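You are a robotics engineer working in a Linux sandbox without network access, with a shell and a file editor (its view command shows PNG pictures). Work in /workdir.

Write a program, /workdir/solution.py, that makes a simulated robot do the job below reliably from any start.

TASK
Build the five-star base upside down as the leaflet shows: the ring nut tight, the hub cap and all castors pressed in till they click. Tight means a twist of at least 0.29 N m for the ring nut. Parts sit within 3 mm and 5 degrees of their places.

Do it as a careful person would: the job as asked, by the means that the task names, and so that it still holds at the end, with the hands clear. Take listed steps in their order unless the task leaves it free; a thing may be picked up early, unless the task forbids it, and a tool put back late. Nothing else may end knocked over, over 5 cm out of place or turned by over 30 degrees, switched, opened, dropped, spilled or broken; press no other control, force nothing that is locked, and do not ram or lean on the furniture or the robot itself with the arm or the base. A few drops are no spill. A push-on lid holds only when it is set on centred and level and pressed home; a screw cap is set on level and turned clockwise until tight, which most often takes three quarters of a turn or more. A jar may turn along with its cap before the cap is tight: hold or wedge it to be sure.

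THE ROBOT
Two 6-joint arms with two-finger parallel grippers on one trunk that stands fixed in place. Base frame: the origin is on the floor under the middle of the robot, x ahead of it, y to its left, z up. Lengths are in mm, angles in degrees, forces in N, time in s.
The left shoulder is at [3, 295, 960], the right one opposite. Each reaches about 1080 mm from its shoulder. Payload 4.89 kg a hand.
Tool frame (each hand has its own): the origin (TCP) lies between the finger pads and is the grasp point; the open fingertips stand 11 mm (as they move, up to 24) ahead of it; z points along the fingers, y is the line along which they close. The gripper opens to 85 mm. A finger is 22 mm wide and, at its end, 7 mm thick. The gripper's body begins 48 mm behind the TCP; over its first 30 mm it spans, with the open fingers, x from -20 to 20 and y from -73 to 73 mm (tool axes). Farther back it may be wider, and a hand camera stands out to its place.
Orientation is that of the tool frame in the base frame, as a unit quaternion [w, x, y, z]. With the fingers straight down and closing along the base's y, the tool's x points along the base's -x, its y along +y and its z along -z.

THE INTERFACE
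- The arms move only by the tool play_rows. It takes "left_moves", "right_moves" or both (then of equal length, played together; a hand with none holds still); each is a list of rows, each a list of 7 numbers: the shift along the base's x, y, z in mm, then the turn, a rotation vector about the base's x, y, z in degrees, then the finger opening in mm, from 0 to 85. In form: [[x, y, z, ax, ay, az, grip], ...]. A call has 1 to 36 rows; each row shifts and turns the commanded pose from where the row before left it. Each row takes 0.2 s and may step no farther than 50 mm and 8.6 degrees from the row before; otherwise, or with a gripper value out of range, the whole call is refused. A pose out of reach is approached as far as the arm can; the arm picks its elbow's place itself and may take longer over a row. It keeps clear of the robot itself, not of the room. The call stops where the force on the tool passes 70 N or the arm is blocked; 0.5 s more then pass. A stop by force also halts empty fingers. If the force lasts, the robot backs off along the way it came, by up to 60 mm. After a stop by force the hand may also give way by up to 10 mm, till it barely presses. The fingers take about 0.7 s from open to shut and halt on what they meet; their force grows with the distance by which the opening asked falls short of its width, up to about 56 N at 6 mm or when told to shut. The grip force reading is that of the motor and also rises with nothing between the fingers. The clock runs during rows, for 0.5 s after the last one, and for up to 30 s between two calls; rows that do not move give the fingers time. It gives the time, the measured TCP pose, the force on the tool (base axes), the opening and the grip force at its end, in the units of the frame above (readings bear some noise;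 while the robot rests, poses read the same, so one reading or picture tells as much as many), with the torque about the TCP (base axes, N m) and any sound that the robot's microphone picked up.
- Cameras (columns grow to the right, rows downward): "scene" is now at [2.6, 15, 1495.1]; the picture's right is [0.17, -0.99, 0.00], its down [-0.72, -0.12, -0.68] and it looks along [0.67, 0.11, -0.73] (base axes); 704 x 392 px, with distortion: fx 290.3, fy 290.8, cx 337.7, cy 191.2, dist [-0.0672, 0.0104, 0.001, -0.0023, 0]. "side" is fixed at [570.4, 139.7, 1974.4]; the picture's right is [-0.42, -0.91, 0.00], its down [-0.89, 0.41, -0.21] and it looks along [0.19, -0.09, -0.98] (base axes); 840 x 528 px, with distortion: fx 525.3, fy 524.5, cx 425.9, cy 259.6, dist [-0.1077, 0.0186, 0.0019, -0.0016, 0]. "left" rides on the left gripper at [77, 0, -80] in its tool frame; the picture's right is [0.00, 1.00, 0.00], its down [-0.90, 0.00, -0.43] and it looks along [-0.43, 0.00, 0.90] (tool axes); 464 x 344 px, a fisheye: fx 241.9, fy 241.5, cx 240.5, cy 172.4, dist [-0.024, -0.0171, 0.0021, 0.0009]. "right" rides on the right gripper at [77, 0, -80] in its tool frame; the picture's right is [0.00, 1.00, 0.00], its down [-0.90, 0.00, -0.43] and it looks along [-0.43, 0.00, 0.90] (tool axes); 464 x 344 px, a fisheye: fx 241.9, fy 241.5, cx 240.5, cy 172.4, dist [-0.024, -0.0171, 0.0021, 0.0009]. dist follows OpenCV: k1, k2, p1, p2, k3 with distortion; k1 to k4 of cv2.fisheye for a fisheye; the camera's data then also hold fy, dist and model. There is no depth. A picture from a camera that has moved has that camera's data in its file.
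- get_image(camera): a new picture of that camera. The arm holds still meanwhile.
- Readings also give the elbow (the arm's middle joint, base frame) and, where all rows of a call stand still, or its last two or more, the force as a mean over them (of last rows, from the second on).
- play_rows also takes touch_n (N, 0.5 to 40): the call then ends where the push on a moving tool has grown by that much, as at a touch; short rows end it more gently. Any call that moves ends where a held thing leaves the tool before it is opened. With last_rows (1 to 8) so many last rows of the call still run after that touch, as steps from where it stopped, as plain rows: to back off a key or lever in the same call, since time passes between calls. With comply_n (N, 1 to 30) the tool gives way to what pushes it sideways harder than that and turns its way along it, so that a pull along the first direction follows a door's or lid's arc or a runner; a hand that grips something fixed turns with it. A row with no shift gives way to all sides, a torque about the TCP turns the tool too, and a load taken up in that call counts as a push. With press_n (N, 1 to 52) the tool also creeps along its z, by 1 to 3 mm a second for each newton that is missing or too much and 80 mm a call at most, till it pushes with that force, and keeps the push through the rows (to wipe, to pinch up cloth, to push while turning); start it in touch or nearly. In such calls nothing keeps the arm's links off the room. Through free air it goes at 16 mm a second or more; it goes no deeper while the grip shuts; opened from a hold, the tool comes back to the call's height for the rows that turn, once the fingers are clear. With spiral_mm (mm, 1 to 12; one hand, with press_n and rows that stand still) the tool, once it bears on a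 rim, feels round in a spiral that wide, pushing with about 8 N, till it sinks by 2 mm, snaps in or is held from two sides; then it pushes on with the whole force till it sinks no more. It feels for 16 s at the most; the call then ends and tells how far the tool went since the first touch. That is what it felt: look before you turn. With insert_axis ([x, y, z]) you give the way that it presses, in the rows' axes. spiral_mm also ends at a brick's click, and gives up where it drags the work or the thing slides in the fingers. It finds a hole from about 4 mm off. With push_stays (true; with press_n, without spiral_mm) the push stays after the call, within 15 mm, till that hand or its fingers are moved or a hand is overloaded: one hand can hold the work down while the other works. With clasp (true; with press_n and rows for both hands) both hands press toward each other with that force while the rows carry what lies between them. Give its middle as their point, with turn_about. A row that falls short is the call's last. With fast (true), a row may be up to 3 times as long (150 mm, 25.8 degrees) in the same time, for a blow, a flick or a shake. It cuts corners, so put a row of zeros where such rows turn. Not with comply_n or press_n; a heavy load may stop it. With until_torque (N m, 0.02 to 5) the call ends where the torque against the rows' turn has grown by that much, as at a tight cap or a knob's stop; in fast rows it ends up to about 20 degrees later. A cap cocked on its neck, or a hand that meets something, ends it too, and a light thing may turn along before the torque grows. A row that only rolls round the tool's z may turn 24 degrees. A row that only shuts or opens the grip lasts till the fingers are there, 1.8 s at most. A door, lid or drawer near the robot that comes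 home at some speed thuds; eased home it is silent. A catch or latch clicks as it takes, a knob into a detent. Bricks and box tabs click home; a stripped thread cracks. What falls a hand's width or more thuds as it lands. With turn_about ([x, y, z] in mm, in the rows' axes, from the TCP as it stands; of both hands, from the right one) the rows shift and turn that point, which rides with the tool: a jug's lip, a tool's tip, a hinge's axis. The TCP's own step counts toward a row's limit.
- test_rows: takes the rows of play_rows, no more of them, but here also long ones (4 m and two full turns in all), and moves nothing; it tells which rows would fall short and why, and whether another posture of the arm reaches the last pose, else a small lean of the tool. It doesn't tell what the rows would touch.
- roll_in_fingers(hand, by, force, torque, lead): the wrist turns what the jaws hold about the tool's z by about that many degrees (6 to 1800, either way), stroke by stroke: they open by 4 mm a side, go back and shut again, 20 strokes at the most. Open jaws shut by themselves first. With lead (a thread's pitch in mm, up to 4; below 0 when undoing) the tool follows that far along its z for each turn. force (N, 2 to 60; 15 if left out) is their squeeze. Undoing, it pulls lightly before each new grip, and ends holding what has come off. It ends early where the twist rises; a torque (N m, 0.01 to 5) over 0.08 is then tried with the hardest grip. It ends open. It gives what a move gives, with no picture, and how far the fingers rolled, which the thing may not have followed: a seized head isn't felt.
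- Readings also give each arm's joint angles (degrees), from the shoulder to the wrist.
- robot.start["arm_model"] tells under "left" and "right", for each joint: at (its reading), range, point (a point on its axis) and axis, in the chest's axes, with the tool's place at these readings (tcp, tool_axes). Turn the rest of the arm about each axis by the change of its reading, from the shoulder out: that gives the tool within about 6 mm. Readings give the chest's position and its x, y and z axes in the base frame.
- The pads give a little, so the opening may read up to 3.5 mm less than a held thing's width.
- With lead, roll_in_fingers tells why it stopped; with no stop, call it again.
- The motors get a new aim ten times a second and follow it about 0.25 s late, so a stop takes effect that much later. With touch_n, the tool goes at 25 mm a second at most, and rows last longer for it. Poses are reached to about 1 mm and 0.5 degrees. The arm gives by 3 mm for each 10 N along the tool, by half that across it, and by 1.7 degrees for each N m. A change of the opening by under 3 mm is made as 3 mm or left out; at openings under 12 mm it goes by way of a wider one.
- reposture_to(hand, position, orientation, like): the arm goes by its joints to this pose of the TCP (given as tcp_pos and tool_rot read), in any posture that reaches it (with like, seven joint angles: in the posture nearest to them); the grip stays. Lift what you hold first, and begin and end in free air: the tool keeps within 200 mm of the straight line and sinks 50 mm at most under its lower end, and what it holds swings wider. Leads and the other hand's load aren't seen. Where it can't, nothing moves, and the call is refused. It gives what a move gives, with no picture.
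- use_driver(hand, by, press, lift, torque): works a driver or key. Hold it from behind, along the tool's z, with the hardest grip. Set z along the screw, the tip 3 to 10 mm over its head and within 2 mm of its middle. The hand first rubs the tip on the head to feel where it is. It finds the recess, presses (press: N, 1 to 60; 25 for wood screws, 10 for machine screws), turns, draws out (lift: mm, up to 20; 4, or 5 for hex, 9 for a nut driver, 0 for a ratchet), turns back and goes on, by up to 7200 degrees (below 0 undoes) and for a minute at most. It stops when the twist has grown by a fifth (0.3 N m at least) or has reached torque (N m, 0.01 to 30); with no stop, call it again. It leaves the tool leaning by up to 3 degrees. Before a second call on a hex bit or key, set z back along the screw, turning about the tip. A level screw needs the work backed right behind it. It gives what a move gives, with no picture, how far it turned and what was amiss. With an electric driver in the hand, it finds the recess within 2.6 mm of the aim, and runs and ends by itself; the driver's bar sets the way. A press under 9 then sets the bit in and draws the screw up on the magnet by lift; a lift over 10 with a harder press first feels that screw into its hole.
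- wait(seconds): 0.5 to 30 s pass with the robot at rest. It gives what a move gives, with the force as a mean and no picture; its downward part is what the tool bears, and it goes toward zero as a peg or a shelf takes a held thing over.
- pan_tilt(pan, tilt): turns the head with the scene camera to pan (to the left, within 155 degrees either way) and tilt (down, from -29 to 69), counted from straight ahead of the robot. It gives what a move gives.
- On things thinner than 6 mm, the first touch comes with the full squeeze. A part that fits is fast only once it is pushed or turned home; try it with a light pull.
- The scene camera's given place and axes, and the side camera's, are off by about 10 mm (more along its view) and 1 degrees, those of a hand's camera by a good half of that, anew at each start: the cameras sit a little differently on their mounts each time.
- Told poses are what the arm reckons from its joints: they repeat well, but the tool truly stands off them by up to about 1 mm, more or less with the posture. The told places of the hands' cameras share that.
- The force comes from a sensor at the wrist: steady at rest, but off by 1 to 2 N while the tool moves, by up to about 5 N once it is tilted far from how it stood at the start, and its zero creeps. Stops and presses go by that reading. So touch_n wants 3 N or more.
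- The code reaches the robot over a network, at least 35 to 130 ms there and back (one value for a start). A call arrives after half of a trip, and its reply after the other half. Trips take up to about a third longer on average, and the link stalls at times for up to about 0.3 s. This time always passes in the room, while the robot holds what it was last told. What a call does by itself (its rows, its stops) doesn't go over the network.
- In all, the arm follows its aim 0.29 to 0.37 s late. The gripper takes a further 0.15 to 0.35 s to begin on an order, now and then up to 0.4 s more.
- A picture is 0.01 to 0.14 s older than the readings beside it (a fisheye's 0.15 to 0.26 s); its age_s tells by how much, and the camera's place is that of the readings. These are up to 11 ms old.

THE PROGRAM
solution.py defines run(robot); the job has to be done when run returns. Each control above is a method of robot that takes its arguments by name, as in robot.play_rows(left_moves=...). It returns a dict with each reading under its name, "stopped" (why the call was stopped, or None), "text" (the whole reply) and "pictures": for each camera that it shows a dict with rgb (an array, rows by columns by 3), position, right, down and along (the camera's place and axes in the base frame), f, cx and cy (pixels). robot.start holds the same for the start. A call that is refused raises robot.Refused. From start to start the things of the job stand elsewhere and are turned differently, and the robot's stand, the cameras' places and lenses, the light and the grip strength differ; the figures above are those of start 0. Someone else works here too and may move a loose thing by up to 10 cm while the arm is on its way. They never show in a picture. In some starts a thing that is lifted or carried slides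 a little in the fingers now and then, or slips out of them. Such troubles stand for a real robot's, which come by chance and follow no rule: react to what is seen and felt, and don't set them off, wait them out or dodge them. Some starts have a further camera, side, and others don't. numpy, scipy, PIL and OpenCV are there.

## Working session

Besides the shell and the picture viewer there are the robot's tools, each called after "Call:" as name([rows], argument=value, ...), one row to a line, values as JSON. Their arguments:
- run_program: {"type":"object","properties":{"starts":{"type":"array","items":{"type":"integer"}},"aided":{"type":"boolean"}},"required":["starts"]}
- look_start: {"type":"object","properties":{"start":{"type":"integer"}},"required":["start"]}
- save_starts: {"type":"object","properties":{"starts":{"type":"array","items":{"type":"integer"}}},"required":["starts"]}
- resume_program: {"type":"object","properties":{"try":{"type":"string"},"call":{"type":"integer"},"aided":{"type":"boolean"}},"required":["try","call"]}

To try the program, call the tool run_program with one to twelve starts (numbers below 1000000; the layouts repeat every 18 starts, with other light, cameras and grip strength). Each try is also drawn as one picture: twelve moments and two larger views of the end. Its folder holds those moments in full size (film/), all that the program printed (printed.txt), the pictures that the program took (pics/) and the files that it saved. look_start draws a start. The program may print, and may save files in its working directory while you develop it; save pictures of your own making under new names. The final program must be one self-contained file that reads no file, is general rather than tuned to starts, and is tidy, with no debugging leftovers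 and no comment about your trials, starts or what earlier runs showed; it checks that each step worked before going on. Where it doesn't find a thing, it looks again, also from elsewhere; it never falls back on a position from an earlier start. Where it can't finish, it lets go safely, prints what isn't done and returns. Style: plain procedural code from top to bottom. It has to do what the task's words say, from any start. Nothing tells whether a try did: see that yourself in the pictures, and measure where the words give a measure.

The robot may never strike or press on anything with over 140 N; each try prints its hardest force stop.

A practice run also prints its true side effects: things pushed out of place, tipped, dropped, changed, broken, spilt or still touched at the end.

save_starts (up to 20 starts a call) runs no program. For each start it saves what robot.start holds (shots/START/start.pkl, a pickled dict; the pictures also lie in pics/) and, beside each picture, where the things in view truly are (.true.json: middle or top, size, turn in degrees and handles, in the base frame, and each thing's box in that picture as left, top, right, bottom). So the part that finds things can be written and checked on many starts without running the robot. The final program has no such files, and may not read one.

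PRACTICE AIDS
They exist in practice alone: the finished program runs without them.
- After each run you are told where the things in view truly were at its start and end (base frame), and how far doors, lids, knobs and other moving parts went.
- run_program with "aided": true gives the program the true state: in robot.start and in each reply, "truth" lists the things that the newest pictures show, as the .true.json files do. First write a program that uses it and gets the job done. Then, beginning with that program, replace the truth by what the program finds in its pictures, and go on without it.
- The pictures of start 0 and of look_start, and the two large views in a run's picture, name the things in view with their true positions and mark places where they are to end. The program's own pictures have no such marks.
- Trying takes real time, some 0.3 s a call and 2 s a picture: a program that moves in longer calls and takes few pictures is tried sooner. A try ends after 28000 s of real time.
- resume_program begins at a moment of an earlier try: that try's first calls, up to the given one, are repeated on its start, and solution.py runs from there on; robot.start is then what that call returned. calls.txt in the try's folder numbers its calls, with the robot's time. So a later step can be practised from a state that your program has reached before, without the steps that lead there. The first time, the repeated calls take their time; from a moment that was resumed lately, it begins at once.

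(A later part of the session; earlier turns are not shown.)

Call:
run_program(starts=[12,13,14,15])

```text
start 12: the program ran to its end; ended at 1006 s after 575 calls; force stops 0; side effects: none; picture: runs/010_start12/film.png
truly, at the start (base frame, mm): star base hub middle [901.0, 237.0, 777.0], turned -67.0 degrees; star base leg middle [774.0, 836.0, 764.0], turned 0.0 degrees; castor bush middle [676.0, 62.0, 753.0], turned -50.0 degrees; star base leg middle [774.0, 774.0, 764.0], turned 0.0 degrees; castor bush middle [741.0, -26.0, 762.0], turned -69.0 degrees; star base leg middle [774.0, 712.0, 764.0], turned 0.0 degrees; castor bush middle [694.0, -73.0, 762.0], turned 25.0 degrees; star base leg middle [774.0, 650.0, 764.0], turned 0.0 degrees; castor bush middle [645.0, -298.0, 750.0], turned -64.0 degrees; star base leg middle [774.0, 588.0, 764.0], turned 0.0 degrees; castor bush middle [827.0, -264.0, 762.0], turned -115.0 degrees; clamp plate middle [985.0, 794.0, 758.0], turned -90.0 degrees; soft tread castor middle [790.0, 16.0, 768.0], turned 103.0 degrees; soft tread castor middle [755.0, -107.0, 771.0], turned -21.0 degrees; soft tread castor middle [881.0, -241.0, 771.0], turned 149.0 degrees; soft tread castor middle [920.0, 29.0, 764.0], turned -37.0 degrees
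truly, at the end (base frame, mm): star base hub middle [801.0, 292.0, 777.0], turned -84.0 degrees; star base leg middle [774.0, 836.0, 764.0], turned 0.0 degrees; castor bush middle [676.0, 62.0, 753.0], turned -50.0 degrees; star base leg middle [701.0, 201.0, 755.0], turned -138.0 degrees; castor bush middle [741.0, -26.0, 762.0], turned -69.0 degrees; star base leg middle [828.0, 423.0, 755.0], turned 78.0 degrees; castor bush middle [694.0, -73.0, 762.0], turned 25.0 degrees; star base leg middle [856.0, 169.0, 755.0], turned -66.0 degrees; castor bush middle [645.0, -298.0, 750.0], turned -64.0 degrees; star base leg middle [934.0, 306.0, 755.0], turned 6.0 degrees; castor bush middle [827.0, -264.0, 762.0], turned -115.0 degrees; clamp plate middle [985.0, 794.0, 758.0], turned -90.0 degrees; soft tread castor middle [790.0, 16.0, 768.0], turned 103.0 degrees; soft tread castor middle [755.0, -107.0, 771.0], turned -21.0 degrees; soft tread castor middle [881.0, -241.0, 771.0], turned 149.0 degrees; soft tread castor middle [920.0, 29.0, 764.0], turned -37.0 degrees
Mishap: no loose leg is in sight.
Mishap: no loose leg is in sight.
Mishap: no loose leg is in sight.
Mishap: no loose leg is in sight.
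Mishap: no loose leg is in sight.
Mishap: no loose leg is in sight.
Mishap: no loose leg is in sight.
Mishap: no loose leg is in sight.
Mishap: no loose leg is in sight.
Not done: fitting the leg and the steps after it.
t 1006.0

start 13: the program ran to its end; ended at 785 s after 430 calls; force stops 0; side effects: none; picture: runs/010_start13/film.png
truly, at the start (base frame, mm): star base hub middle [869.0, 142.0, 777.0], turned -92.0 degrees; star base leg middle [739.0, 730.0, 764.0], turned 0.0 degrees; castor bush middle [670.0, -151.0, 762.0], turned 55.0 degrees; star base leg middle [739.0, 668.0, 764.0], turned 0.0 degrees; castor bush middle [815.0, -112.0, 762.0], turned -83.0 degrees; star base leg middle [739.0, 606.0, 764.0], turned 0.0 degrees; castor bush middle [734.0, -109.0, 762.0], turned 66.0 degrees; star base leg middle [739.0, 544.0, 764.0], turned 0.0 degrees; castor bush middle [675.0, -310.0, 762.0], turned 85.0 degrees; star base leg middle [739.0, 482.0, 764.0], turned 0.0 degrees; castor bush middle [621.0, -345.0, 753.0], turned 57.0 degrees; clamp plate middle [950.0, 688.0, 758.0], turned -90.0 degrees; soft tread castor middle [612.0, -93.0, 762.0], turned -110.0 degrees; soft tread castor middle [724.0, -221.0, 771.0], turned -81.0 degrees; soft tread castor middle [854.0, -392.0, 771.0], turned -35.0 degrees; soft tread castor middle [946.0, -75.0, 762.0], turned 82.0 degrees
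truly, at the end (base frame, mm): star base hub middle [767.0, 146.0, 777.0], turned -88.0 degrees; star base leg middle [654.0, 218.0, 755.0], turned 148.0 degrees; castor bush middle [670.0, -151.0, 762.0], turned 55.0 degrees; star base leg middle [696.0, 298.0, 755.0], turned -57.0 degrees; castor bush middle [815.0, -112.0, 762.0], turned -83.0 degrees; star base leg middle [803.0, 275.0, 755.0], turned 75.0 degrees; castor bush middle [734.0, -109.0, 762.0], turned 66.0 degrees; star base leg middle [818.0, 21.0, 755.0], turned -67.0 degrees; castor bush middle [675.0, -310.0, 762.0], turned 85.0 degrees; star base leg middle [901.0, 153.0, 755.0], turned 4.0 degrees; castor bush middle [621.0, -345.0, 753.0], turned 57.0 degrees; clamp plate middle [767.0, 146.0, 779.0], turned -132.0 degrees; soft tread castor middle [612.0, -93.0, 762.0], turned -110.0 degrees; soft tread castor middle [724.0, -221.0, 771.0], turned -81.0 degrees; soft tread castor middle [854.0, -392.0, 771.0], turned -35.0 degrees; soft tread castor middle [946.0, -75.0, 762.0], turned 82.0 degrees
Mishap: the leg slipped out of the fingers.
Mishap: the left hand was held up on its way.
Mishap: no loose cap is in sight.
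Mishap: no loose cap is in sight.
Mishap: no loose cap is in sight.
Mishap: no loose cap is in sight.
Not done: fitting the cap and the steps after it.
t 784.7

start 14: the program ran to its end; ended at 973 s after 575 calls; force stops 0; side effects: none; picture: runs/010_start14/film.png
truly, at the start (base frame, mm): star base hub middle [920.0, 256.0, 777.0], turned -56.0 degrees; star base leg middle [774.0, 836.0, 764.0], turned 0.0 degrees; castor bush middle [651.0, 10.0, 753.0], turned 140.0 degrees; star base leg middle [774.0, 774.0, 764.0], turned 0.0 degrees; castor bush middle [678.0, 65.0, 753.0], turned -56.0 degrees; star base leg middle [774.0, 712.0, 764.0], turned 0.0 degrees; castor bush middle [657.0, -120.0, 753.0], turned -64.0 degrees; star base leg middle [774.0, 650.0, 764.0], turned 0.0 degrees; castor bush middle [752.0, -298.0, 762.0], turned -32.0 degrees; star base leg middle [774.0, 588.0, 764.0], turned 0.0 degrees; castor bush middle [905.0, -277.0, 762.0], turned 157.0 degrees; clamp plate middle [985.0, 794.0, 758.0], turned -90.0 degrees; soft tread castor middle [779.0, -70.0, 771.0], turned -177.0 degrees; soft tread castor middle [745.0, -133.0, 771.0], turned 152.0 degrees; soft tread castor middle [834.0, -301.0, 771.0], turned -23.0 degrees; soft tread castor middle [961.0, -8.0, 767.0], turned 3.0 degrees
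truly, at the end (base frame, mm): star base hub middle [799.0, 292.0, 777.0], turned -83.0 degrees; star base leg middle [774.0, 836.0, 764.0], turned 0.0 degrees; castor bush middle [651.0, 10.0, 753.0], turned 140.0 degrees; star base leg middle [700.0, 201.0, 755.0], turned -137.0 degrees; castor bush middle [678.0, 65.0, 753.0], turned -56.0 degrees; star base leg middle [825.0, 424.0, 755.0], turned 78.0 degrees; castor bush middle [657.0, -120.0, 753.0], turned -64.0 degrees; star base leg middle [854.0, 169.0, 755.0], turned -65.0 degrees; castor bush middle [752.0, -298.0, 762.0], turned -32.0 degrees; star base leg middle [932.0, 307.0, 755.0], turned 7.0 degrees; castor bush middle [905.0, -277.0, 762.0], turned 157.0 degrees; clamp plate middle [985.0, 794.0, 758.0], turned -90.0 degrees; soft tread castor middle [779.0, -70.0, 771.0], turned -177.0 degrees; soft tread castor middle [745.0, -133.0, 771.0], turned 152.0 degrees; soft tread castor middle [834.0, -301.0, 771.0], turned -23.0 degrees; soft tread castor middle [961.0, -8.0, 767.0], turned 3.0 degrees
Mishap: no loose leg is in sight.
Mishap: no loose leg is in sight.
Mishap: no loose leg is in sight.
Mishap: no loose leg is in sight.
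Mishap: no loose leg is in sight.
Mishap: no loose leg is in sight.
Mishap: no loose leg is in sight.
Mishap: no loose leg is in sight.
Mishap: no loose leg is in sight.
Not done: fitting the leg and the steps after it.
t 972.7

start 15: the program ran to its end; ended at 1500 s after 742 calls; force stops 0; side effects: none; picture: runs/010_start15/film.png
truly, at the start (base frame, mm): star base hub middle [812.0, 127.0, 777.0], turned -94.0 degrees; star base leg middle [703.0, 695.0, 764.0], turned 0.0 degrees; castor bush middle [788.0, -151.0, 762.0], turned 51.0 degrees; star base leg middle [703.0, 633.0, 764.0], turned 0.0 degrees; castor bush middle [698.0, -243.0, 762.0], turned 115.0 degrees; star base leg middle [703.0, 571.0, 764.0], turned 0.0 degrees; castor bush middle [752.0, -82.0, 753.0], turned -16.0 degrees; star base leg middle [703.0, 509.0, 764.0], turned 0.0 degrees; castor bush middle [626.0, -430.0, 762.0], turned 141.0 degrees; star base leg middle [703.0, 447.0, 764.0], turned 0.0 degrees; castor bush middle [689.0, -421.0, 762.0], turned -28.0 degrees; clamp plate middle [914.0, 653.0, 758.0], turned -90.0 degrees; soft tread castor middle [713.0, -127.0, 769.0], turned 127.0 degrees; soft tread castor middle [592.0, -123.0, 767.0], turned 125.0 degrees; soft tread castor middle [746.0, -383.0, 789.0], turned 43.0 degrees; soft tread castor middle [853.0, -126.0, 769.0], turned -151.0 degrees
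truly, at the end (base frame, mm): star base hub middle [821.0, -49.0, 782.0], turned 164.0 degrees; star base leg middle [926.0, 34.0, 757.0], turned 38.0 degrees; castor bush middle [593.0, -44.0, 770.0], turned -79.0 degrees; star base leg middle [774.0, 77.0, 757.0], turned 110.0 degrees; castor bush middle [999.0, 93.0, 764.0], turned 40.0 degrees; star base leg middle [935.0, -120.0, 761.0], turned -31.0 degrees; castor bush middle [1015.0, -168.0, 771.0], turned -166.0 degrees; star base leg middle [686.0, -47.0, 761.0], turned 178.0 degrees; castor bush middle [743.0, 165.0, 764.0], turned 66.0 degrees; star base leg middle [788.0, -179.0, 764.0], turned -103.0 degrees; castor bush middle [767.0, -270.0, 775.0], turned -158.0 degrees; clamp plate middle [821.0, -49.0, 784.0], turned 102.0 degrees; soft tread castor middle [977.0, 305.0, 762.0], turned 8.0 degrees; soft tread castor middle [608.0, -52.0, 804.0], turned -31.0 degrees; soft tread castor middle [727.0, -559.0, 769.0], turned -180.0 degrees; soft tread castor middle [594.0, 238.0, 762.0], turned 97.0 degrees
Mishap: the castor didn't go into its place.
Mishap: the castor isn't where it was.
Mishap: the right hand was held up on its way.
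Mishap: the castor slipped out of the fingers.
Mishap: the castor has turned in the fingers.
Mishap: the right hand was held up on its way.
Mishap: the castor has turned in the fingers.
Mishap: the right hand was held up on its way.
Mishap: the base isn't where it was.
Not done: fitting the castor and the steps after it.
t 1499.9
```

```bash
cd /workdir; grep -v "   \. \|   view" runs/010_start15/log.txt | cut -c1-150 | grep -v "choice\|stock" | head -150
```

```text
  33.5 calibrated right 4 0.85 hub [812.4 126.8 776.7] z[-0. -0.  1.] yaw 68.4 [3.2 0.4 2.4] [ 0.3  0.  -0.2]
  49.1 calibrated left 4 0.88 hub [812.3 128.9 776.7] z[-0. -0.  1.] yaw 68.9 [ 0.9 -1.8 -6.9] [ 0.5  0.1 -0.5]
  70.9 inspect 0.83 hub [812.1 128.5 776.7] z[-0. -0.  1.] yaw 68.9 moved [-1.6  0.1  0. ] [ 0.  -0.   0.8]
  70.9 pick left 0.0 True 90
  87.3 inspect 0.82 hub [738.7 151.9 776.7] z[-0. -0.  1.] yaw 88.0 moved [ 0.3  0.3 -0. ] [0.1 0.3 0.1]
  93.0 inspect 0.83 leg [702.7 448.3 764. ] z[ 0. -0.  1.] yaw 0.6 moved [ 0.9 -0.8  0. ] [-0.   0.   0.3]
  93.0 pick left 0.0 True 0
 102.1 hold 0.86 moved [-0.4  0.5  0.2] [0.3 0.  0. ]
 102.1 base 0.84 moved [ 0.1 -0.9  0. ] [-0.   0.  -0.1]
 102.1 carrier 0.84 moved [ 0. -0.  0.] [-0.  0. -0.]
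 107.6 left -0.0 [ 0.  -0.5]
 111.6 base 0.84 moved [ 0.1 -0.4  0. ] [-0.  -0.   0.1]
 111.6 confirm 0.89 moved [-0.3  0.3 -0.2] [ 0.  -0.  -0.3]
 117.1 inspect 0.85 leg [702.6 510.2 763.9] z[ 0. -0.  1.] yaw 0.6 moved [-1.2 -0.8 -0. ] [ 0.  -0.   0.5]
 117.1 pick left 0.1 True 0
 126.5 hold 0.92 moved [0.2 0.5 0.5] [0.3 0.  0. ]
 126.5 base 0.91 moved [-1.2  0.8  0. ] [0.  0.  0.2]
 126.5 carrier 0.78 moved [ 0.1 -0.2  0. ] [ 0.   0.  -0.1]
 132.0 left -0.2 [-0.3  0.2]
 135.8 base 0.83 moved [-0.3  0.2  0. ] [ 0.  -0.  -0.1]
 135.8 confirm 0.95 moved [-0.   0.  -0.3] [ 0.  -0.   0.2]
 142.1 inspect 0.79 leg [702.5 572.2 763.9] z[ 0. -0.  1.] yaw 0.6 moved [-0.7 -0.6 -0. ] [ 0.  -0.   0.5]
 142.1 pick left 0.3 True 0
 151.1 hold 0.84 moved [-1.1  0.2 -0.2] [0.1 0.2 0. ]
 151.1 base 0.88 moved [ 2.   0.6 -0. ] [-0.   0.  -0.1]
 151.1 carrier 0.8 moved [0.1 0.1 0. ] [0. 0. 0.]
 156.6 left 0.0 [0.5 0.1]
 159.8 base 0.85 moved [ 0.3 -0.8 -0. ] [-0.   0.  -0.1]
 159.8 confirm 0.85 moved [ 0.6  0.2 -0.5] [ 0.2 -0.1  0. ]
 165.2 inspect 0.87 leg [702.4 634.1 763.9] z[ 0. -0.  1.] yaw 0.6 moved [-0.2 -1.1 -0. ] [ 0.  -0.   0.5]
 165.2 pick left 0.5 True 0
 174.8 hold 0.94 moved [ 0.  -0.7  0.3] [-0.3  0.  -0.2]
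 174.8 base 0.91 moved [-1.9  1.9  0. ] [0.  0.  0.3]
 174.8 carrier 0.84 moved [-0.1 -0.2  0. ] [ 0.  -0.  -0.4]
 180.3 left -0.1 [ 0.6 -0.2]
 184.1 base 0.89 moved [0.2 0.4 0. ] [ 0.  -0.  -0.1]
 184.1 confirm 0.99 moved [-0.1  0.3 -0.1] [-0.1 -0.   0.3]
 190.5 inspect 0.87 leg [702.3 696.  763.9] z[0. 0. 1.] yaw 0.6 moved [ 0.2 -1.2 -0. ] [-0.  -0.   0.4]
 190.5 pick left 2.1 True 4
 201.5 hold 0.76 moved [-0.5 -0.8 -0.2] [-0.3  0.  -0.4]
 201.5 base 0.86 moved [ 1.4 -0.9 -0. ] [-0.  0.  0.]
 201.5 carrier 0.79 moved [0.3 0.2 0. ] [-0.  0. -0.]
 207.0 left -0.2 [0.2 0. ]
 210.2 base 0.87 moved [ 0.4  0.8 -0. ] [-0. -0.  0.]
 210.2 confirm 0.85 moved [ 0.1 -0.7 -0.1] [-0.3  0.2 -0.4]
 217.2 inspect 0.92 plate [913.7 654.3 757.9] z[-0. -0.  1.] yaw 1.0 moved [ 0.2 -1.6 -0. ] [ 0.  -0.   0.3]
 217.2 pick left 0.9 True 0
 226.1 hold 0.83 moved [ 0.4  0.8 -0.1] [-0.4 -0.3 -0. ]
 226.1 base 0.89 moved [-1.7 -1.6 -0. ] [ 0. -0. -0.]
 226.1 carrier 0.95 moved [-0.2  0.1  0. ] [ 0. -0.  0.]
 233.2 left 0.1 [0.6 0.3]
 236.8 base 0.87 moved [ 0.8  0.2 -0. ] [ 0.  -0.  -0.2]
 236.8 confirm 0.9 moved [0.1 0.5 0.2] [ 0.1  0.  -0.1]
 242.1 inspect 0.73 nut [896.1 366.  748.9] z[ 0. -0.  1.] yaw -6.1 moved [-1.1 -1.5  0. ] [ 0.  -0.  -1.5]
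 242.1 pick left 0.0 True 0
 250.1 hold 0.46 moved [1.6 0.1 0.5] [0.  0.3 0. ]
 250.1 base 0.83 moved [-0.9 -0.3 -0. ] [ 0.  -0.   0.1]
 250.1 carrier 0.88 moved [ 0.1  0.  -0. ] [-0. -0.  0.]
 254.8 left 2.0 [ 0.2 -0.4]
 257.8 base 0.86 moved [ 0.7  0.1 -0. ] [ 0.  -0.  -0.1]
 257.8 confirm 0.79 moved [-0.6 -0.1  0.1] [ 0.  -0.1  0. ]
 269.7 stroke 312 None
 281.3 stroke 624 None
 298.7 stroke 933 None
 311.4 stroke 1083 stopped in row 18 (left hand): the torque grew by the amount asked; the commanded pose is now the measured one
 323.9 inspect 0.87 cap [868.9 526.  759.5] z[-0.  0.  1.] yaw -0.2 moved [-0.6 -1.7 -0. ] [ 0. -0.  0.]
 323.9 pick left 0.0 True 0
 332.2 hold 0.68 moved [0.2 0.  0.1] [-0.   0.2 -0. ]
 332.2 base 0.86 moved [-0.3 -0.2 -0. ] [ 0. -0.  0.]
 332.2 carrier 0.82 moved [-0.2 -0.1  0. ] [0. 0. 0.]
 342.6 left 1.8 [-2.  -1.1]
 348.0 base 0.87 moved [-1.6 -0.9 -0. ] [ 0.  -0.  -0.1]
 348.0 confirm 0.86 moved [-0.6  0.4 -0. ] [-0. -0.  0.]
 358.4 inspect 0.87 bush [ 626.5 -430.4  762.6] z[-0. -0.  1.] yaw 0.1 moved [ 0.2 -0.3 -0. ] [-0.  -0.   0.3]
 358.4 pick right 0.0 True 0
 367.1 hold 0.79 moved [ 0.2 -0.2  0. ] [-0.1 -0.3 -0. ]
 367.1 base 0.66 moved [ 0.2 -1.7  0. ] [ 0.   0.  -0.5]
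 367.1 carrier 0.7 moved [ 0.2 -0.4  0. ] [ 0.  -0.  -0.1]
 383.3 left 4.8 [-4.1  3.1]
 386.9 base 0.83 moved [-1.   0.1  0. ] [ 0.   0.  -0.9]
 386.9 confirm 0.95 moved [0.1 0.5 0. ] [-0. -0.  0.]
 394.1 inspect 0.86 bush [ 697.7 -243.3  762.6] z[-0.  0.  1.] yaw 0.1 moved [ 0.3 -0.4 -0. ] [-0.  -0.   0.2]
 394.1 pick right 0.0 True 0
 403.1 hold 0.77 moved [0.5 0.1 0.1] [ 0.  -0.2  0. ]
 403.1 base 0.82 moved [ 0.  -1.1 -0. ] [-0. -0.  0.]
 403.1 carrier 0.9 moved [ 0.1  0.4 -0. ] [0.  0.  0.2]
 407.8 left 3.8 [0.5 0.2]
 411.4 base 0.82 moved [ 0.5  0.3 -0. ] [-0.  -0.  -0.1]
 411.4 confirm 0.95 moved [-0. -0. -0.] [0. 0. 0.]
 418.7 inspect 0.85 bush [ 787.7 -152.2  762.6] z[-0.  0.  1.] yaw 0.6 moved [ 0.6 -0.4  0. ] [ 0.  -0.   0.3]
 418.7 pick right 0.2 True 0
 427.0 hold 0.58 moved [ 0.4 -0.2  0.1] [-0.1 -0.1 -0. ]
 427.0 base 0.78 moved [-1.4 -0.2 -0. ] [-0.  0. -0.]
 427.0 carrier 0.72 moved [ 0. -0.  0.] [0. 0. 0.]
 436.6 left 3.8 [-1.   1.1]
 440.3 base 0.81 moved [-0.1  0.4 -0. ] [-0.   0.   0.1]
 440.3 confirm 0.96 moved [-0.2 -0.1 -0.1] [-0. -0. -0.]
 451.3 inspect 0.79 bush [754.2 -79.6 750.9] z[-0.02  0.03  1.  ] yaw 0.7 moved [ 2.8  2.2 -2.7] [-1.7 -1.3 -0.3]
 451.3 pick left 0.2 True 0
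 460.2 hold 0.79 moved [-0.4  0.1 -0.1] [ 0.  -0.2  0. ]
 460.2 base 0.81 moved [ 3.   0.5 -0. ] [-0.   0.   0.5]
 460.2 carrier 0.85 moved [ 0.2 -0.  -0. ] [ 0.  -0.   0.1]
 468.6 left 4.9 [0.9 0. ]
 472.2 base 0.8 moved [-0.1  0.5 -0. ] [-0.  0. -0.]
 472.2 confirm 0.92 moved [-0.2 -0.6 -0.1] [ 0. -0.  0.]
 479.1 inspect 0.81 bush [ 690.2 -420.   762.6] z[-0.  0.  1.] yaw -0.3 moved [ 1.8  1.7 -0. ] [ 0.  -0.  -0.2]
 479.1 pick left 4.8 True 6
 491.0 hold 0.52 moved [ 0.1 -0.1 -0. ] [-0. -0. -0.]
 491.0 base 0.77 moved [-2.4 -2.4  0. ] [-0.  -0.  -0.2]
 491.0 carrier 0.95 moved [ 0.6 -0.6  0. ] [-0.   0.   0.4]
 495.8 left 4.7 [ 0.5 -0.3]
 499.6 base 0.83 moved [0.7 0.8 0. ] [ 0. -0. -0.]
 499.6 confirm 0.93 moved [-0.3 -0.  -0. ] [ 0. -0. -0.]
 512.2 inspect 0.68 castor [ 748.9 -380.7  804.3] z[0.06 0.06 1.  ] yaw -136.3 moved [0.  0.3 1.1] [-0.6  0.2  0.3]
 512.2 pick right 0.1 True 0
 523.0 hold 0.48 moved [ 0.4 -0.4  0.4] [ 0.2  0.1 -0.3]
 523.0 base 0.82 moved [ 0.3  0.5 -0. ] [ 0.  -0.  -0.2]
 523.0 carrier 0.91 moved [-0.2  0.2 -0. ] [0. 0. 0.]
 533.9 left 7.3 [-0.6  0.5]
 536.8 hold 0.52 moved [-0.2 -0.3  0.4] [-0.1 -0.3 -0.2]
 536.8 base 0.8 moved [-0.2  0.1 -0. ] [ 0. -0. -0.]
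 536.8 carrier 0.93 moved [0.2 0.1 0. ] [0. 0. 0.]
 547.5 left 7.0 [ 0.1 -0.1]
 550.5 hold 0.58 moved [ 0.1 -0.1 -0. ] [-0.3 -0.5  0. ]
 550.5 base 0.81 moved [-0.1  0.  -0. ] [ 0. -0. -0.]
 550.5 carrier 0.94 moved [-0.   0.1 -0. ] [0. 0. 0.]
 559.6 left 6.8 [0.7 1.9]
 562.6 hold 0.58 moved [ 0.4 -0.2  0.1] [-0.2 -0.8 -0.1]
 562.6 base 0.78 moved [-0.1  0.2 -0. ] [ 0.  -0.  -0.3]
 562.6 carrier 0.93 moved [-0.2 -0.4 -0. ] [0. 0. 0.]
 571.5 left 6.8 [0.9 0.6]
 572.8 MISHAP the castor didn't go into its place
 587.4 base 0.69 moved [ 1.3  1.7 -0. ] [ 0.  -0.   0.3]
 615.3 base 0.72 moved [ 0.   0.1 -0. ] [ 0. -0.  0.]
 633.7 base 0.74 moved [-0.2 -0.4 -0. ] [ 0. -0.  0.]
 671.4 inspect 0.01 castor [ 544.9 -577.7  803.3] z[-0.1  -0.06  0.99] yaw -179.6 moved [-15.2 -18.    1.8] [ 3.1 -4.8 -0.1]
 676.2 found again castor [ 715.2 -559.2  759.5] z[-0.93  0.35  0.14] yaw 71.5
 686.4 inspect 0.21 castor [ 713.5 -564.1  762.2] z[-0.83 -0.36  0.42] yaw -66.4 moved [-1.7 -5.   2.7] [170.8   1.2 -54.6]
 695.2 MISHAP the castor isn't where it was
 726.4 base 0.62 moved [-0.3  0.1 -0. ] [ 0.   0.  -0.1]
 743.5 inspect 0.7 castor [ 834.5 -296.2  808. ] z[-0.   -0.03  1.  ] yaw 90.5 moved [ 0.  0. -0.] [-0.3  0.2 -0.1]
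 743.5 pick right 0.3 True 0
 753.7 hold 0.49 moved [ 0.1 -0.7 -0. ] [-0.1  0.3 -0.3]
 753.7 base 0.82 moved [-0.8 -1.6 -0. ] [-0.   0.  -0.4]
 753.7 carrier 0.91 moved [0.  0.1 0. ] [-0. -0. -0.]
 758.6 left 3.2 [-0.3 -0. ]
 766.2 MISHAP the right hand was held up on its way
 792.5 base 0.61 moved [ 0.3  1.1 -0. ] [0.  0.  0.4]
 827.0 base 0.6 moved [ 0.1  0.  -0. ] [0. 0. 0.]
 853.8 base 0.6 moved [-0.  0. -0.] [ 0.  0. -0.]
```

View /workdir/runs/010_start15/film.png

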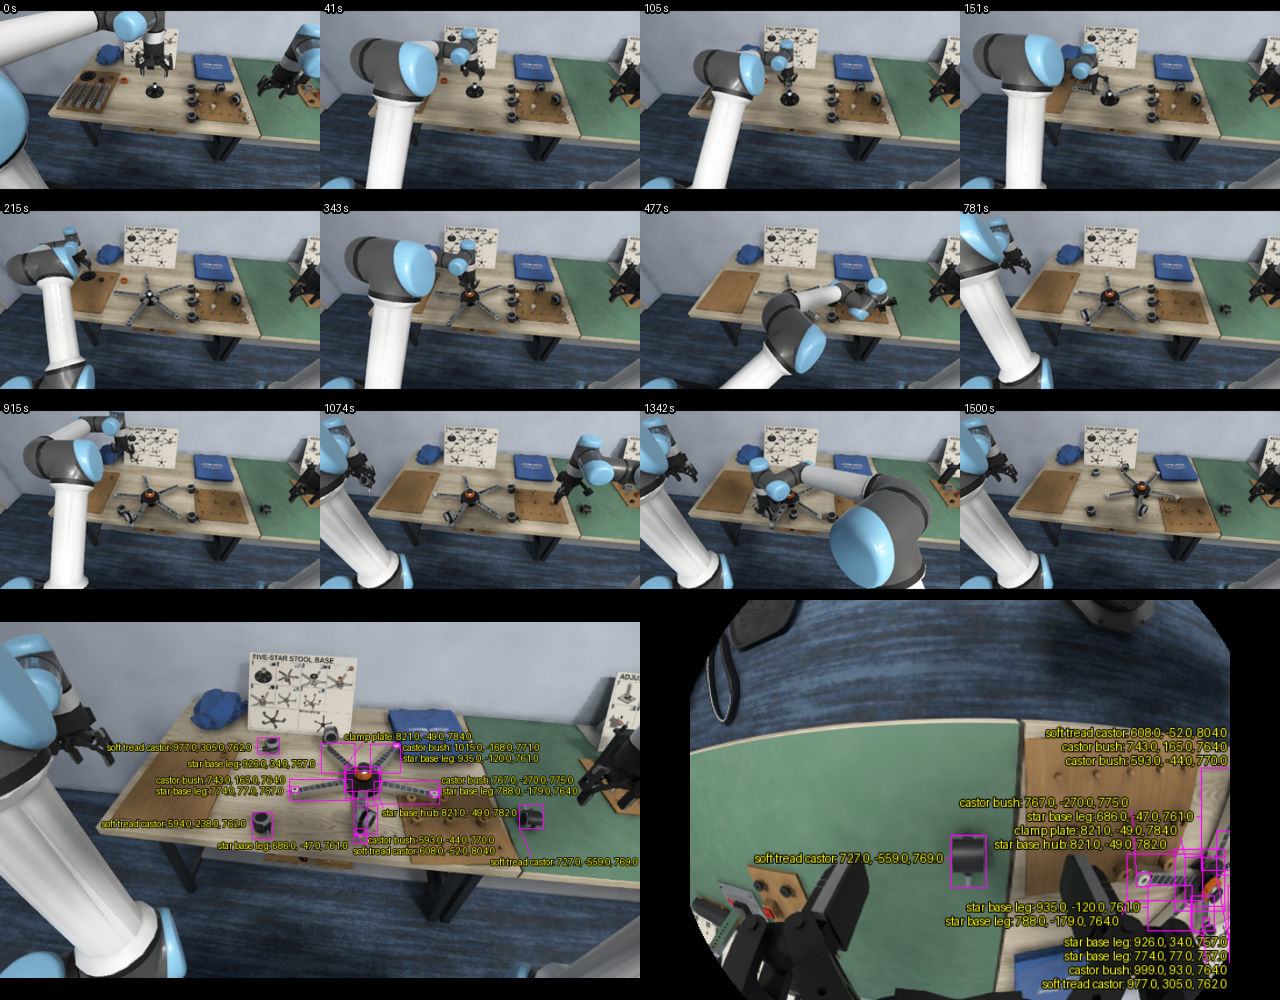

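```bash
cd /workdir; awk '$1>=511 && $1<=548' runs/010_start15/log.txt | cut -c1-175; echo; awk '$1>=753 && $1<=770' runs/010_start15/log.txt | cut -c1-220; echo; awk '$1>=258 && $1<=320' runs/010_start15/log.txt | cut -c1-150 | tail -22
```

```text
 512.2    . r 7 [ 753.3 -376.3  872. ] lean 0 roll 52 F [ 0.4 -0.3  0.9] Mz 0.01 w 85.2  
 512.2    view 73 right
 512.2 inspect 0.68 castor [ 748.9 -380.7  804.3] z[0.06 0.06 1.  ] yaw -136.3 moved [0.  0.3 1.1] [-0.6  0.2  0.3]
 512.2 pick right 0.1 True 0
 514.2    . r 5 [ 749.  -380.4  856.3] lean 5 roll 50 F [ 0.5 -0.3  0.8] Mz -0.01 w 55.3  
 517.0    . r 11 touch_=5 [ 749.7 -380.5  810.9] lean 5 roll 50 F [0.8 0.8 0. ] Mz 0.0 w 55.3  
 519.1    . r 1 [ 749.7 -380.5  810.9] lean 5 roll 50 F [0.9 0.3 1. ] Mz 0.0 w 43.2  
 523.0    . r 16 [540.  246.  860.1] lean 0 roll -7 F [ 0.4 -0.1 -0.6] Mz -0.01 w 43.2  
 523.0    view 74 right
 523.0 hold 0.48 moved [ 0.4 -0.4  0.4] [ 0.2  0.1 -0.3]
 523.0 base 0.82 moved [ 0.3  0.5 -0. ] [ 0.  -0.  -0.2]
 523.0 carrier 0.91 moved [-0.2  0.2 -0. ] [0. 0. 0.]
 525.0    . r 5 [541.4 247.1 846.2] lean 0 roll -7 F [ 0.3 -0.2  0.7] Mz 0.0 w 43.2  
 526.3    . r 12 touch_=5 [541.  247.1 846.1] lean 0 roll -7 F [-0.1 -0.1  0.8] Mz 0.0 w 43.2 the force on the tool changed by as much 
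 532.0    . r 3 press_=10 spiral=4 [539.9 246.8 826.6] lean 1 roll -7 F [ 0.2 -0.6  2. ] Mz 0.0 w 43.2 it sank and bears again, or is held from the right tool went since the f
 533.9    . r 6 press_=15 [540.3 247.6 825.4] lean 2 roll -7 F [-0.6 -1.1 15.6] Mz 0.0 w 43.2  
 533.9 left 7.3 [-0.6  0.5]
 535.1    . r 3 [539.7 247.1 860. ] lean 1 roll -7 F [-0.1 -0.2 -1.5] Mz -0.03 w 43.2  
 536.8    . r 5 [540.6 247.  860.5] lean 0 roll -7 F [-0.1 -0.4 -1. ] Mz -0.02 w 43.2  
 536.8    view 75 right
 536.8 hold 0.52 moved [-0.2 -0.3  0.4] [-0.1 -0.3 -0.2]
 536.8 base 0.8 moved [-0.2  0.1 -0. ] [ 0. -0. -0.]
 536.8 carrier 0.93 moved [0.2 0.1 0. ] [0. 0. 0.]
 538.8    . r 5 [540.8 247.4 845.9] lean 0 roll -8 F [0.2 0.1 1.9] Mz 0.02 w 43.2  
 540.1    . r 12 touch_=5 [541.  247.4 846. ] lean 0 roll -8 F [-0.6 -0.5  0.7] Mz -0.01 w 43.2 the force on the tool changed by as much 
 545.7    . r 3 press_=10 spiral=4 [540.1 247.  826.5] lean 2 roll -8 F [ 0.2 -1.1  0.9] Mz 0.0 w 43.2 it sank and bears again, or is held from the right tool went since the f
 547.5    . r 6 press_=15 [540.7 247.4 825.4] lean 2 roll -8 F [-0.2 -1.5 14. ] Mz -0.01 w 43.2  
 547.5 left 7.0 [ 0.1 -0.1]

 753.7    . r 15 [541.1 247.8 860. ] lean 0 roll -7 F [ 0.3 -0.9 -0.6] Mz -0.02 w 43.2  
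 753.7    view 108 right
 753.7 hold 0.49 moved [ 0.1 -0.7 -0. ] [-0.1  0.3 -0.3]
 753.7 base 0.82 moved [-0.8 -1.6 -0. ] [-0.   0.  -0.4]
 753.7 carrier 0.91 moved [0.  0.1 0. ] [-0. -0. -0.]
 755.7    . r 5 [540.8 248.8 845.5] lean 0 roll -8 F [ 0.6 -0.3 -0.4] Mz 0.0 w 43.2  
 758.6    . r 12 touch_=5 [540.2 248.6 821.2] lean 0 roll -8 F [ 0.2 -0.9  1.3] Mz 0.01 w 43.2 the force on the tool changed by as much 
 758.6 left 3.2 [-0.3 -0. ]
 760.3    . r 5 press_=25 [541.3 249.2 820.2] lean 0 roll -8 F [-1.2 -2.2 23.3] Mz -0.01 w 43.2  
 762.0    . r 5 press_=40 [541.1 249.  819.6] lean 1 roll -8 F [-4.2 -6.2 39.1] Mz -0.05 w 43.2  heard: snap
 764.3    . r 1 [541.2 249.1 819.8] lean 1 roll -8 F [ 0.2 -1.3  0.7] Mz 0.0 w 54.7  
 766.2    . r 6 [545.1 250.8 858.3] lean 1 roll -14 F [ 0.5 -0.2  0.7] Mz 0.0 w 84.8  
 766.2 MISHAP the right hand was held up on its way
 767.7    . r 4 [545.  250.8 908.6] lean 1 roll -14 F [ 0.1 -0.7 -0.5] Mz -0.03 w 84.8  

 275.5    . l 1 [738. 152. 811.] lean 0 roll 156 F [-0.1  0.5  0.2] Mz -0.01 w 70.4  
 277.6    . l 1 [738.1 152.1 810.9] lean 0 roll 156 F [0.  0.5 0.1] Mz -0.01 w 54.1  
 281.3    . l 13 press_=8 until_=0.18 [737.9 151.1 809.2] lean 0 roll -156 F [-4.8 -0.9  8.9] Mz 0.04 w 54.1  
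 281.3 stroke 624 None
 283.0    . l 1 [737.9 151.1 809.2] lean 0 roll -156 F [0.1 0.3 0.2] Mz -0.01 w 70.0  
 286.3    . l 13 [738.1 151.9 805.2] lean 0 roll 156 F [ 0.5  0.4 -0.2] Mz -0.01 w 70.0  
 287.1    . l 1 [738.1 152.1 811.4] lean 0 roll 156 F [-0.2  0.9 -0.4] Mz -0.01 w 70.0  
 289.2    . l 1 [737.9 151.9 811.6] lean 0 roll 156 F [ 0.4  0.3 -0.1] Mz -0.02 w 55.9  
 298.7    . l 36 press_=8 until_=0.18 [737.8 151.3 809.9] lean 0 roll -154 F [-4.3 -2.2  7. ] Mz 0.02 w 55.9  
 298.7 stroke 933 None
 300.4    . l 1 [737.8 151.3 809.9] lean 0 roll -154 F [0.3 0.4 0. ] Mz -0.01 w 70.4  
 303.5    . l 12 [738.2 151.9 806. ] lean 0 roll 134 F [0.  0.4 0.3] Mz -0.01 w 70.4  
 304.8    . l 3 [738.3 151.7 811.6] lean 0 roll 156 F [ 0.3  0.7 -0.5] Mz -0.01 w 70.4  
 306.9    . l 1 [738.1 151.8 811.8] lean 0 roll 156 F [ 0.5  0.7 -0.3] Mz 0.01 w 55.6  
 311.4    . l 36 press_=8 until_=0.18 [739.2 151.9 811.1] lean 0 roll 7 F [0.6 1.  0.1] Mz -0.25 w 55.6 the torque grew by the amount asked; the 
 311.4 stroke 1083 stopped in row 18 (left hand): the torque grew by the amount asked; the commanded pose is now the measured one
 312.6    . l 3 press_=20 [739.2 151.9 811. ] lean 0 roll 5 F [-5.8  2.8 20.4] Mz 0.49 w 55.6  
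 313.9    . l 3 press_=20 [739.2 151.9 811. ] lean 0 roll 5 F [-5.7  2.8 20.1] Mz 0.4 w 55.6  
 315.2    . l 3 press_=20 [739.2 151.8 811. ] lean 0 roll 3 F [-5.5  1.9 20.9] Mz 0.73 w 55.6  
 316.4    . l 3 press_=20 [739.2 151.8 810.9] lean 0 roll 3 F [-5.8  2.  20.7] Mz 0.59 w 55.6  
 318.7    . l 1 [739.2 151.8 810.9] lean 0 roll 3 F [-0.2  0.7 -0.2] Mz -0.01 w 70.4  
 318.7 choice left 0.0 True cap [869.5 527.7 759.5] z[-0.  0.  1.] yaw -0.2
```

```bash
cd /workdir; grep -v "   \. \|   view" runs/010_start13/log.txt | cut -c1-150 | grep -v "choice\|carrier\| base" | head -60 | tail -48; grep -B7 -A3 MISHAP runs/010_start13/log.txt | head -26 | cut -c1-200
```

```text
 125.9 pick left 0.1 True 0
 136.1 hold 0.91 moved [-0.1 -0.4  0.8] [-0.1  0.  -0.1]
 142.3 left -0.7 [-0.2  0.5]
 146.5 confirm 0.95 moved [-0.1  0.1 -0.4] [0.  0.1 0.4]
 153.1 inspect 0.87 leg [738.9 605.8 763.9] z[ 0. -0.  1.] yaw -0.3 moved [ 0.3  0.2 -0. ] [ 0.  0. -0.]
 153.1 pick left 0.3 True 0
 163.6 hold 0.87 moved [-0.3  0.6  0.1] [0.1 0.2 0.3]
 169.6 left -0.3 [ 0.1 -0.1]
 174.1 confirm 0.83 moved [-0.1 -0.1 -0.1] [-0.2  0.  -0.2]
 180.0 inspect 0.86 leg [738.7 667.8 763.9] z[ 0. -0.  1.] yaw -0.2 moved [-0.   0.3 -0. ] [-0.  0. -0.]
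 180.0 pick left 0.5 True 0
 188.9 MISHAP the leg slipped out of the fingers
 214.7 stock 0 {'hub': 1, 'plate': 1, 'leg': 5, 'castor': 5, 'nut': 1, 'bush': 5, 'cap': 1}
 234.2 inspect 0.83 leg [807.8 271.8 754.9] z[0. 0. 1.] yaw 71.5 moved [0.4 0.2 0. ] [-0.  0. -0.]
 234.2 pick left 0.4 True 0
 243.3 hold 0.87 moved [-0.   0.2 -0.2] [0.  0.3 0.1]
 249.2 left -0.5 [0.3 0.2]
 253.3 confirm 0.86 moved [ 0.4 -0.2 -0.2] [-0.2  0.  -0.4]
 259.3 inspect 0.87 leg [738.9 729.8 763.9] z[0. 0. 1.] yaw -0.3 moved [-0.2  0.5  0. ] [ 0.   0.  -0.2]
 259.3 pick left 0.9 True 0
 270.6 hold 0.76 moved [ 2.3  0.2 -4.7] [-0.2  4.3  0.3]
 279.8 left 1.3 [ 1.7 -1.4]
 284.0 confirm 0.95 moved [ 0.4 -0.1  0.2] [-0.1 -0.2  0.3]
 291.4 inspect 0.89 plate [950.  687.4 757.9] z[0. 0. 1.] yaw -0.1 moved [ 0.2  0.5 -0. ] [-0.   0.   0.1]
 291.4 pick left 1.4 True 1
 301.4 hold 0.78 moved [-0.1 -0.   0.2] [ 0.1  0.1 -0. ]
 308.6 left 0.3 [ 0.2 -0.1]
 312.3 confirm 0.83 moved [0.  0.5 0.2] [-0.1 -0.2 -0. ]
 318.6 inspect 0.81 nut [950.4 570.4 756.4] z[-0.  0.  1.] yaw 1.0 moved [ 0.9  0.7 -1.5] [-0.1 -0.2  1.3]
 318.6 pick left 0.6 True 0
 328.3 hold 0.76 moved [0.  0.1 0. ] [-0.1 -0.1 -0. ]
 333.6 left -1.2 [ 0.3 -0.2]
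 336.9 confirm 0.81 moved [ 0.  -0.  -0.2] [-0.  0.  0.]
 350.1 stroke 312 None
 362.6 stroke 624 None
 379.4 stroke 933 None
 393.3 stroke 1082 stopped in row 18 (left hand): the torque grew by the amount asked; the commanded pose is now the measured one
 403.9 inspect 0.8 cap [867.7 404.7 750.5] z[ 0. -0.  1.] yaw 0.9 moved [ 0.4  0.6 -0. ] [-0.   0.   0.4]
 403.9 pick left 0.0 True 0
 413.0 hold 0.78 moved [0.2 0.1 0.2] [ 0.   0.5 -0. ]
 417.7 left 1.8 [-0.3  0.1]
 423.7 MISHAP the left hand was held up on its way
 447.6 stock 0 {'hub': 1, 'plate': 1, 'leg': 5, 'castor': 5, 'nut': 1, 'bush': 5, 'cap': 0}
 479.4 stock 1 {'hub': 1, 'plate': 1, 'leg': 5, 'castor': 5, 'nut': 1, 'bush': 5, 'cap': 0}
 507.4 stock 2 {'hub': 1, 'plate': 1, 'leg': 5, 'castor': 5, 'nut': 1, 'bush': 5, 'cap': 0}
 507.4 MISHAP no loose cap is in sight
 536.5 stock 0 {'hub': 1, 'plate': 1, 'leg': 5, 'castor': 5, 'nut': 1, 'bush': 5, 'cap': 0}
 568.2 stock 1 {'hub': 1, 'plate': 1, 'leg': 5, 'castor': 5, 'nut': 1, 'bush': 5, 'cap': 0}
 180.0    view 33 left
 180.0 inspect 0.86 leg [738.7 667.8 763.9] z[ 0. -0.  1.] yaw -0.2 moved [-0.   0.3 -0. ] [-0.  0. -0.]
 180.0 pick left 0.5 True 0
 182.2    . l 5 [700.2 668.2 808.3] lean 0 roll -33 F [0.5 0.3 0.3] Mz 0.02 w 40.0  
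 184.5    . l 7 touch_=5 [701.5 667.4 781.5] lean 0 roll -32 F [0.7 0.8 0.3] Mz 0.02 w 40.0  
 186.3    . l 1 [701.4 667.4 781.6] lean 0 roll -32 F [0.5 0.3 0.5] Mz 0.01 w 29.2  
 188.9    . l 15 [697.6 341.4 820.3] lean 0 roll -84 F [ 0.5  0.3 -0.6] Mz 0.01 w 0.0 the held thing left the tool; the comman 
 188.9 MISHAP the leg slipped out of the fingers
 190.5    . l 1 [697.5 341.7 820.4] lean 0 roll -84 F [ 0.3  0.4 -0.8] Mz 0.01 w 40.0  
 192.2    . l 4 [697.7 341.5 870.2] lean 0 roll -84 F [ 0.8  0.7 -1.1] Mz 0.0 w 40.0  
 195.1    . l 10 [680.4 330.  958.5] lean 0 roll -4 F [ 0.3  0.9 -0.9] Mz -0.01 w 85.2  
--
 413.0 carrier 0.78 moved [-0.2 -0.   0. ] [-0. -0.  0.]
 415.2    . l 5 [768.4 145.  853. ] lean 1 roll -1 F [ 1.   0.  -0.3] Mz 0.03 w 36.8  
 417.7    . l 8 touch_=5 [767.1 144.9 839.4] lean 0 roll -1 F [1.  0.3 0.4] Mz 0.02 w 36.8 the force on the tool changed by as much 
 417.7 left 1.8 [-0.3  0.1]
 419.5    . l 5 press_=25 [767.4 145.2 838. ] lean 1 roll -1 F [-5.2  2.4 23.5] Mz 0.02 w 36.8  heard: snap
 421.8    . l 1 [767.4 145.2 838. ] lean 1 roll -1 F [ 1.1  0.2 -0.5] Mz 0.02 w 48.5  
 423.7    . l 5 [771.7 142.7 870.2] lean 0 roll -4 F [ 0.7  0.2 -1.3] Mz -0.01 w 85.2  
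 423.7 MISHAP the left hand was held up on its way
 425.3    . l 4 [772.  142.6 920.9] lean 0 roll -4 F [ 0.9  0.1 -1.1] Mz -0.01 w 85.2  
 427.8    . l 8 [679.8 330.8 957.6] lean 0 roll -4 F [ 1.3 -0.3 -1. ] Mz 0.01 w 85.2  
 427.8    view 61 left
--
 502.4    view 82 right
 505.1    . r 8 [769.5 -35.5 957.8] lean 0 roll 26 F [-0.1 -0.9 -0.3] Mz 0.0 w 85.2  
```

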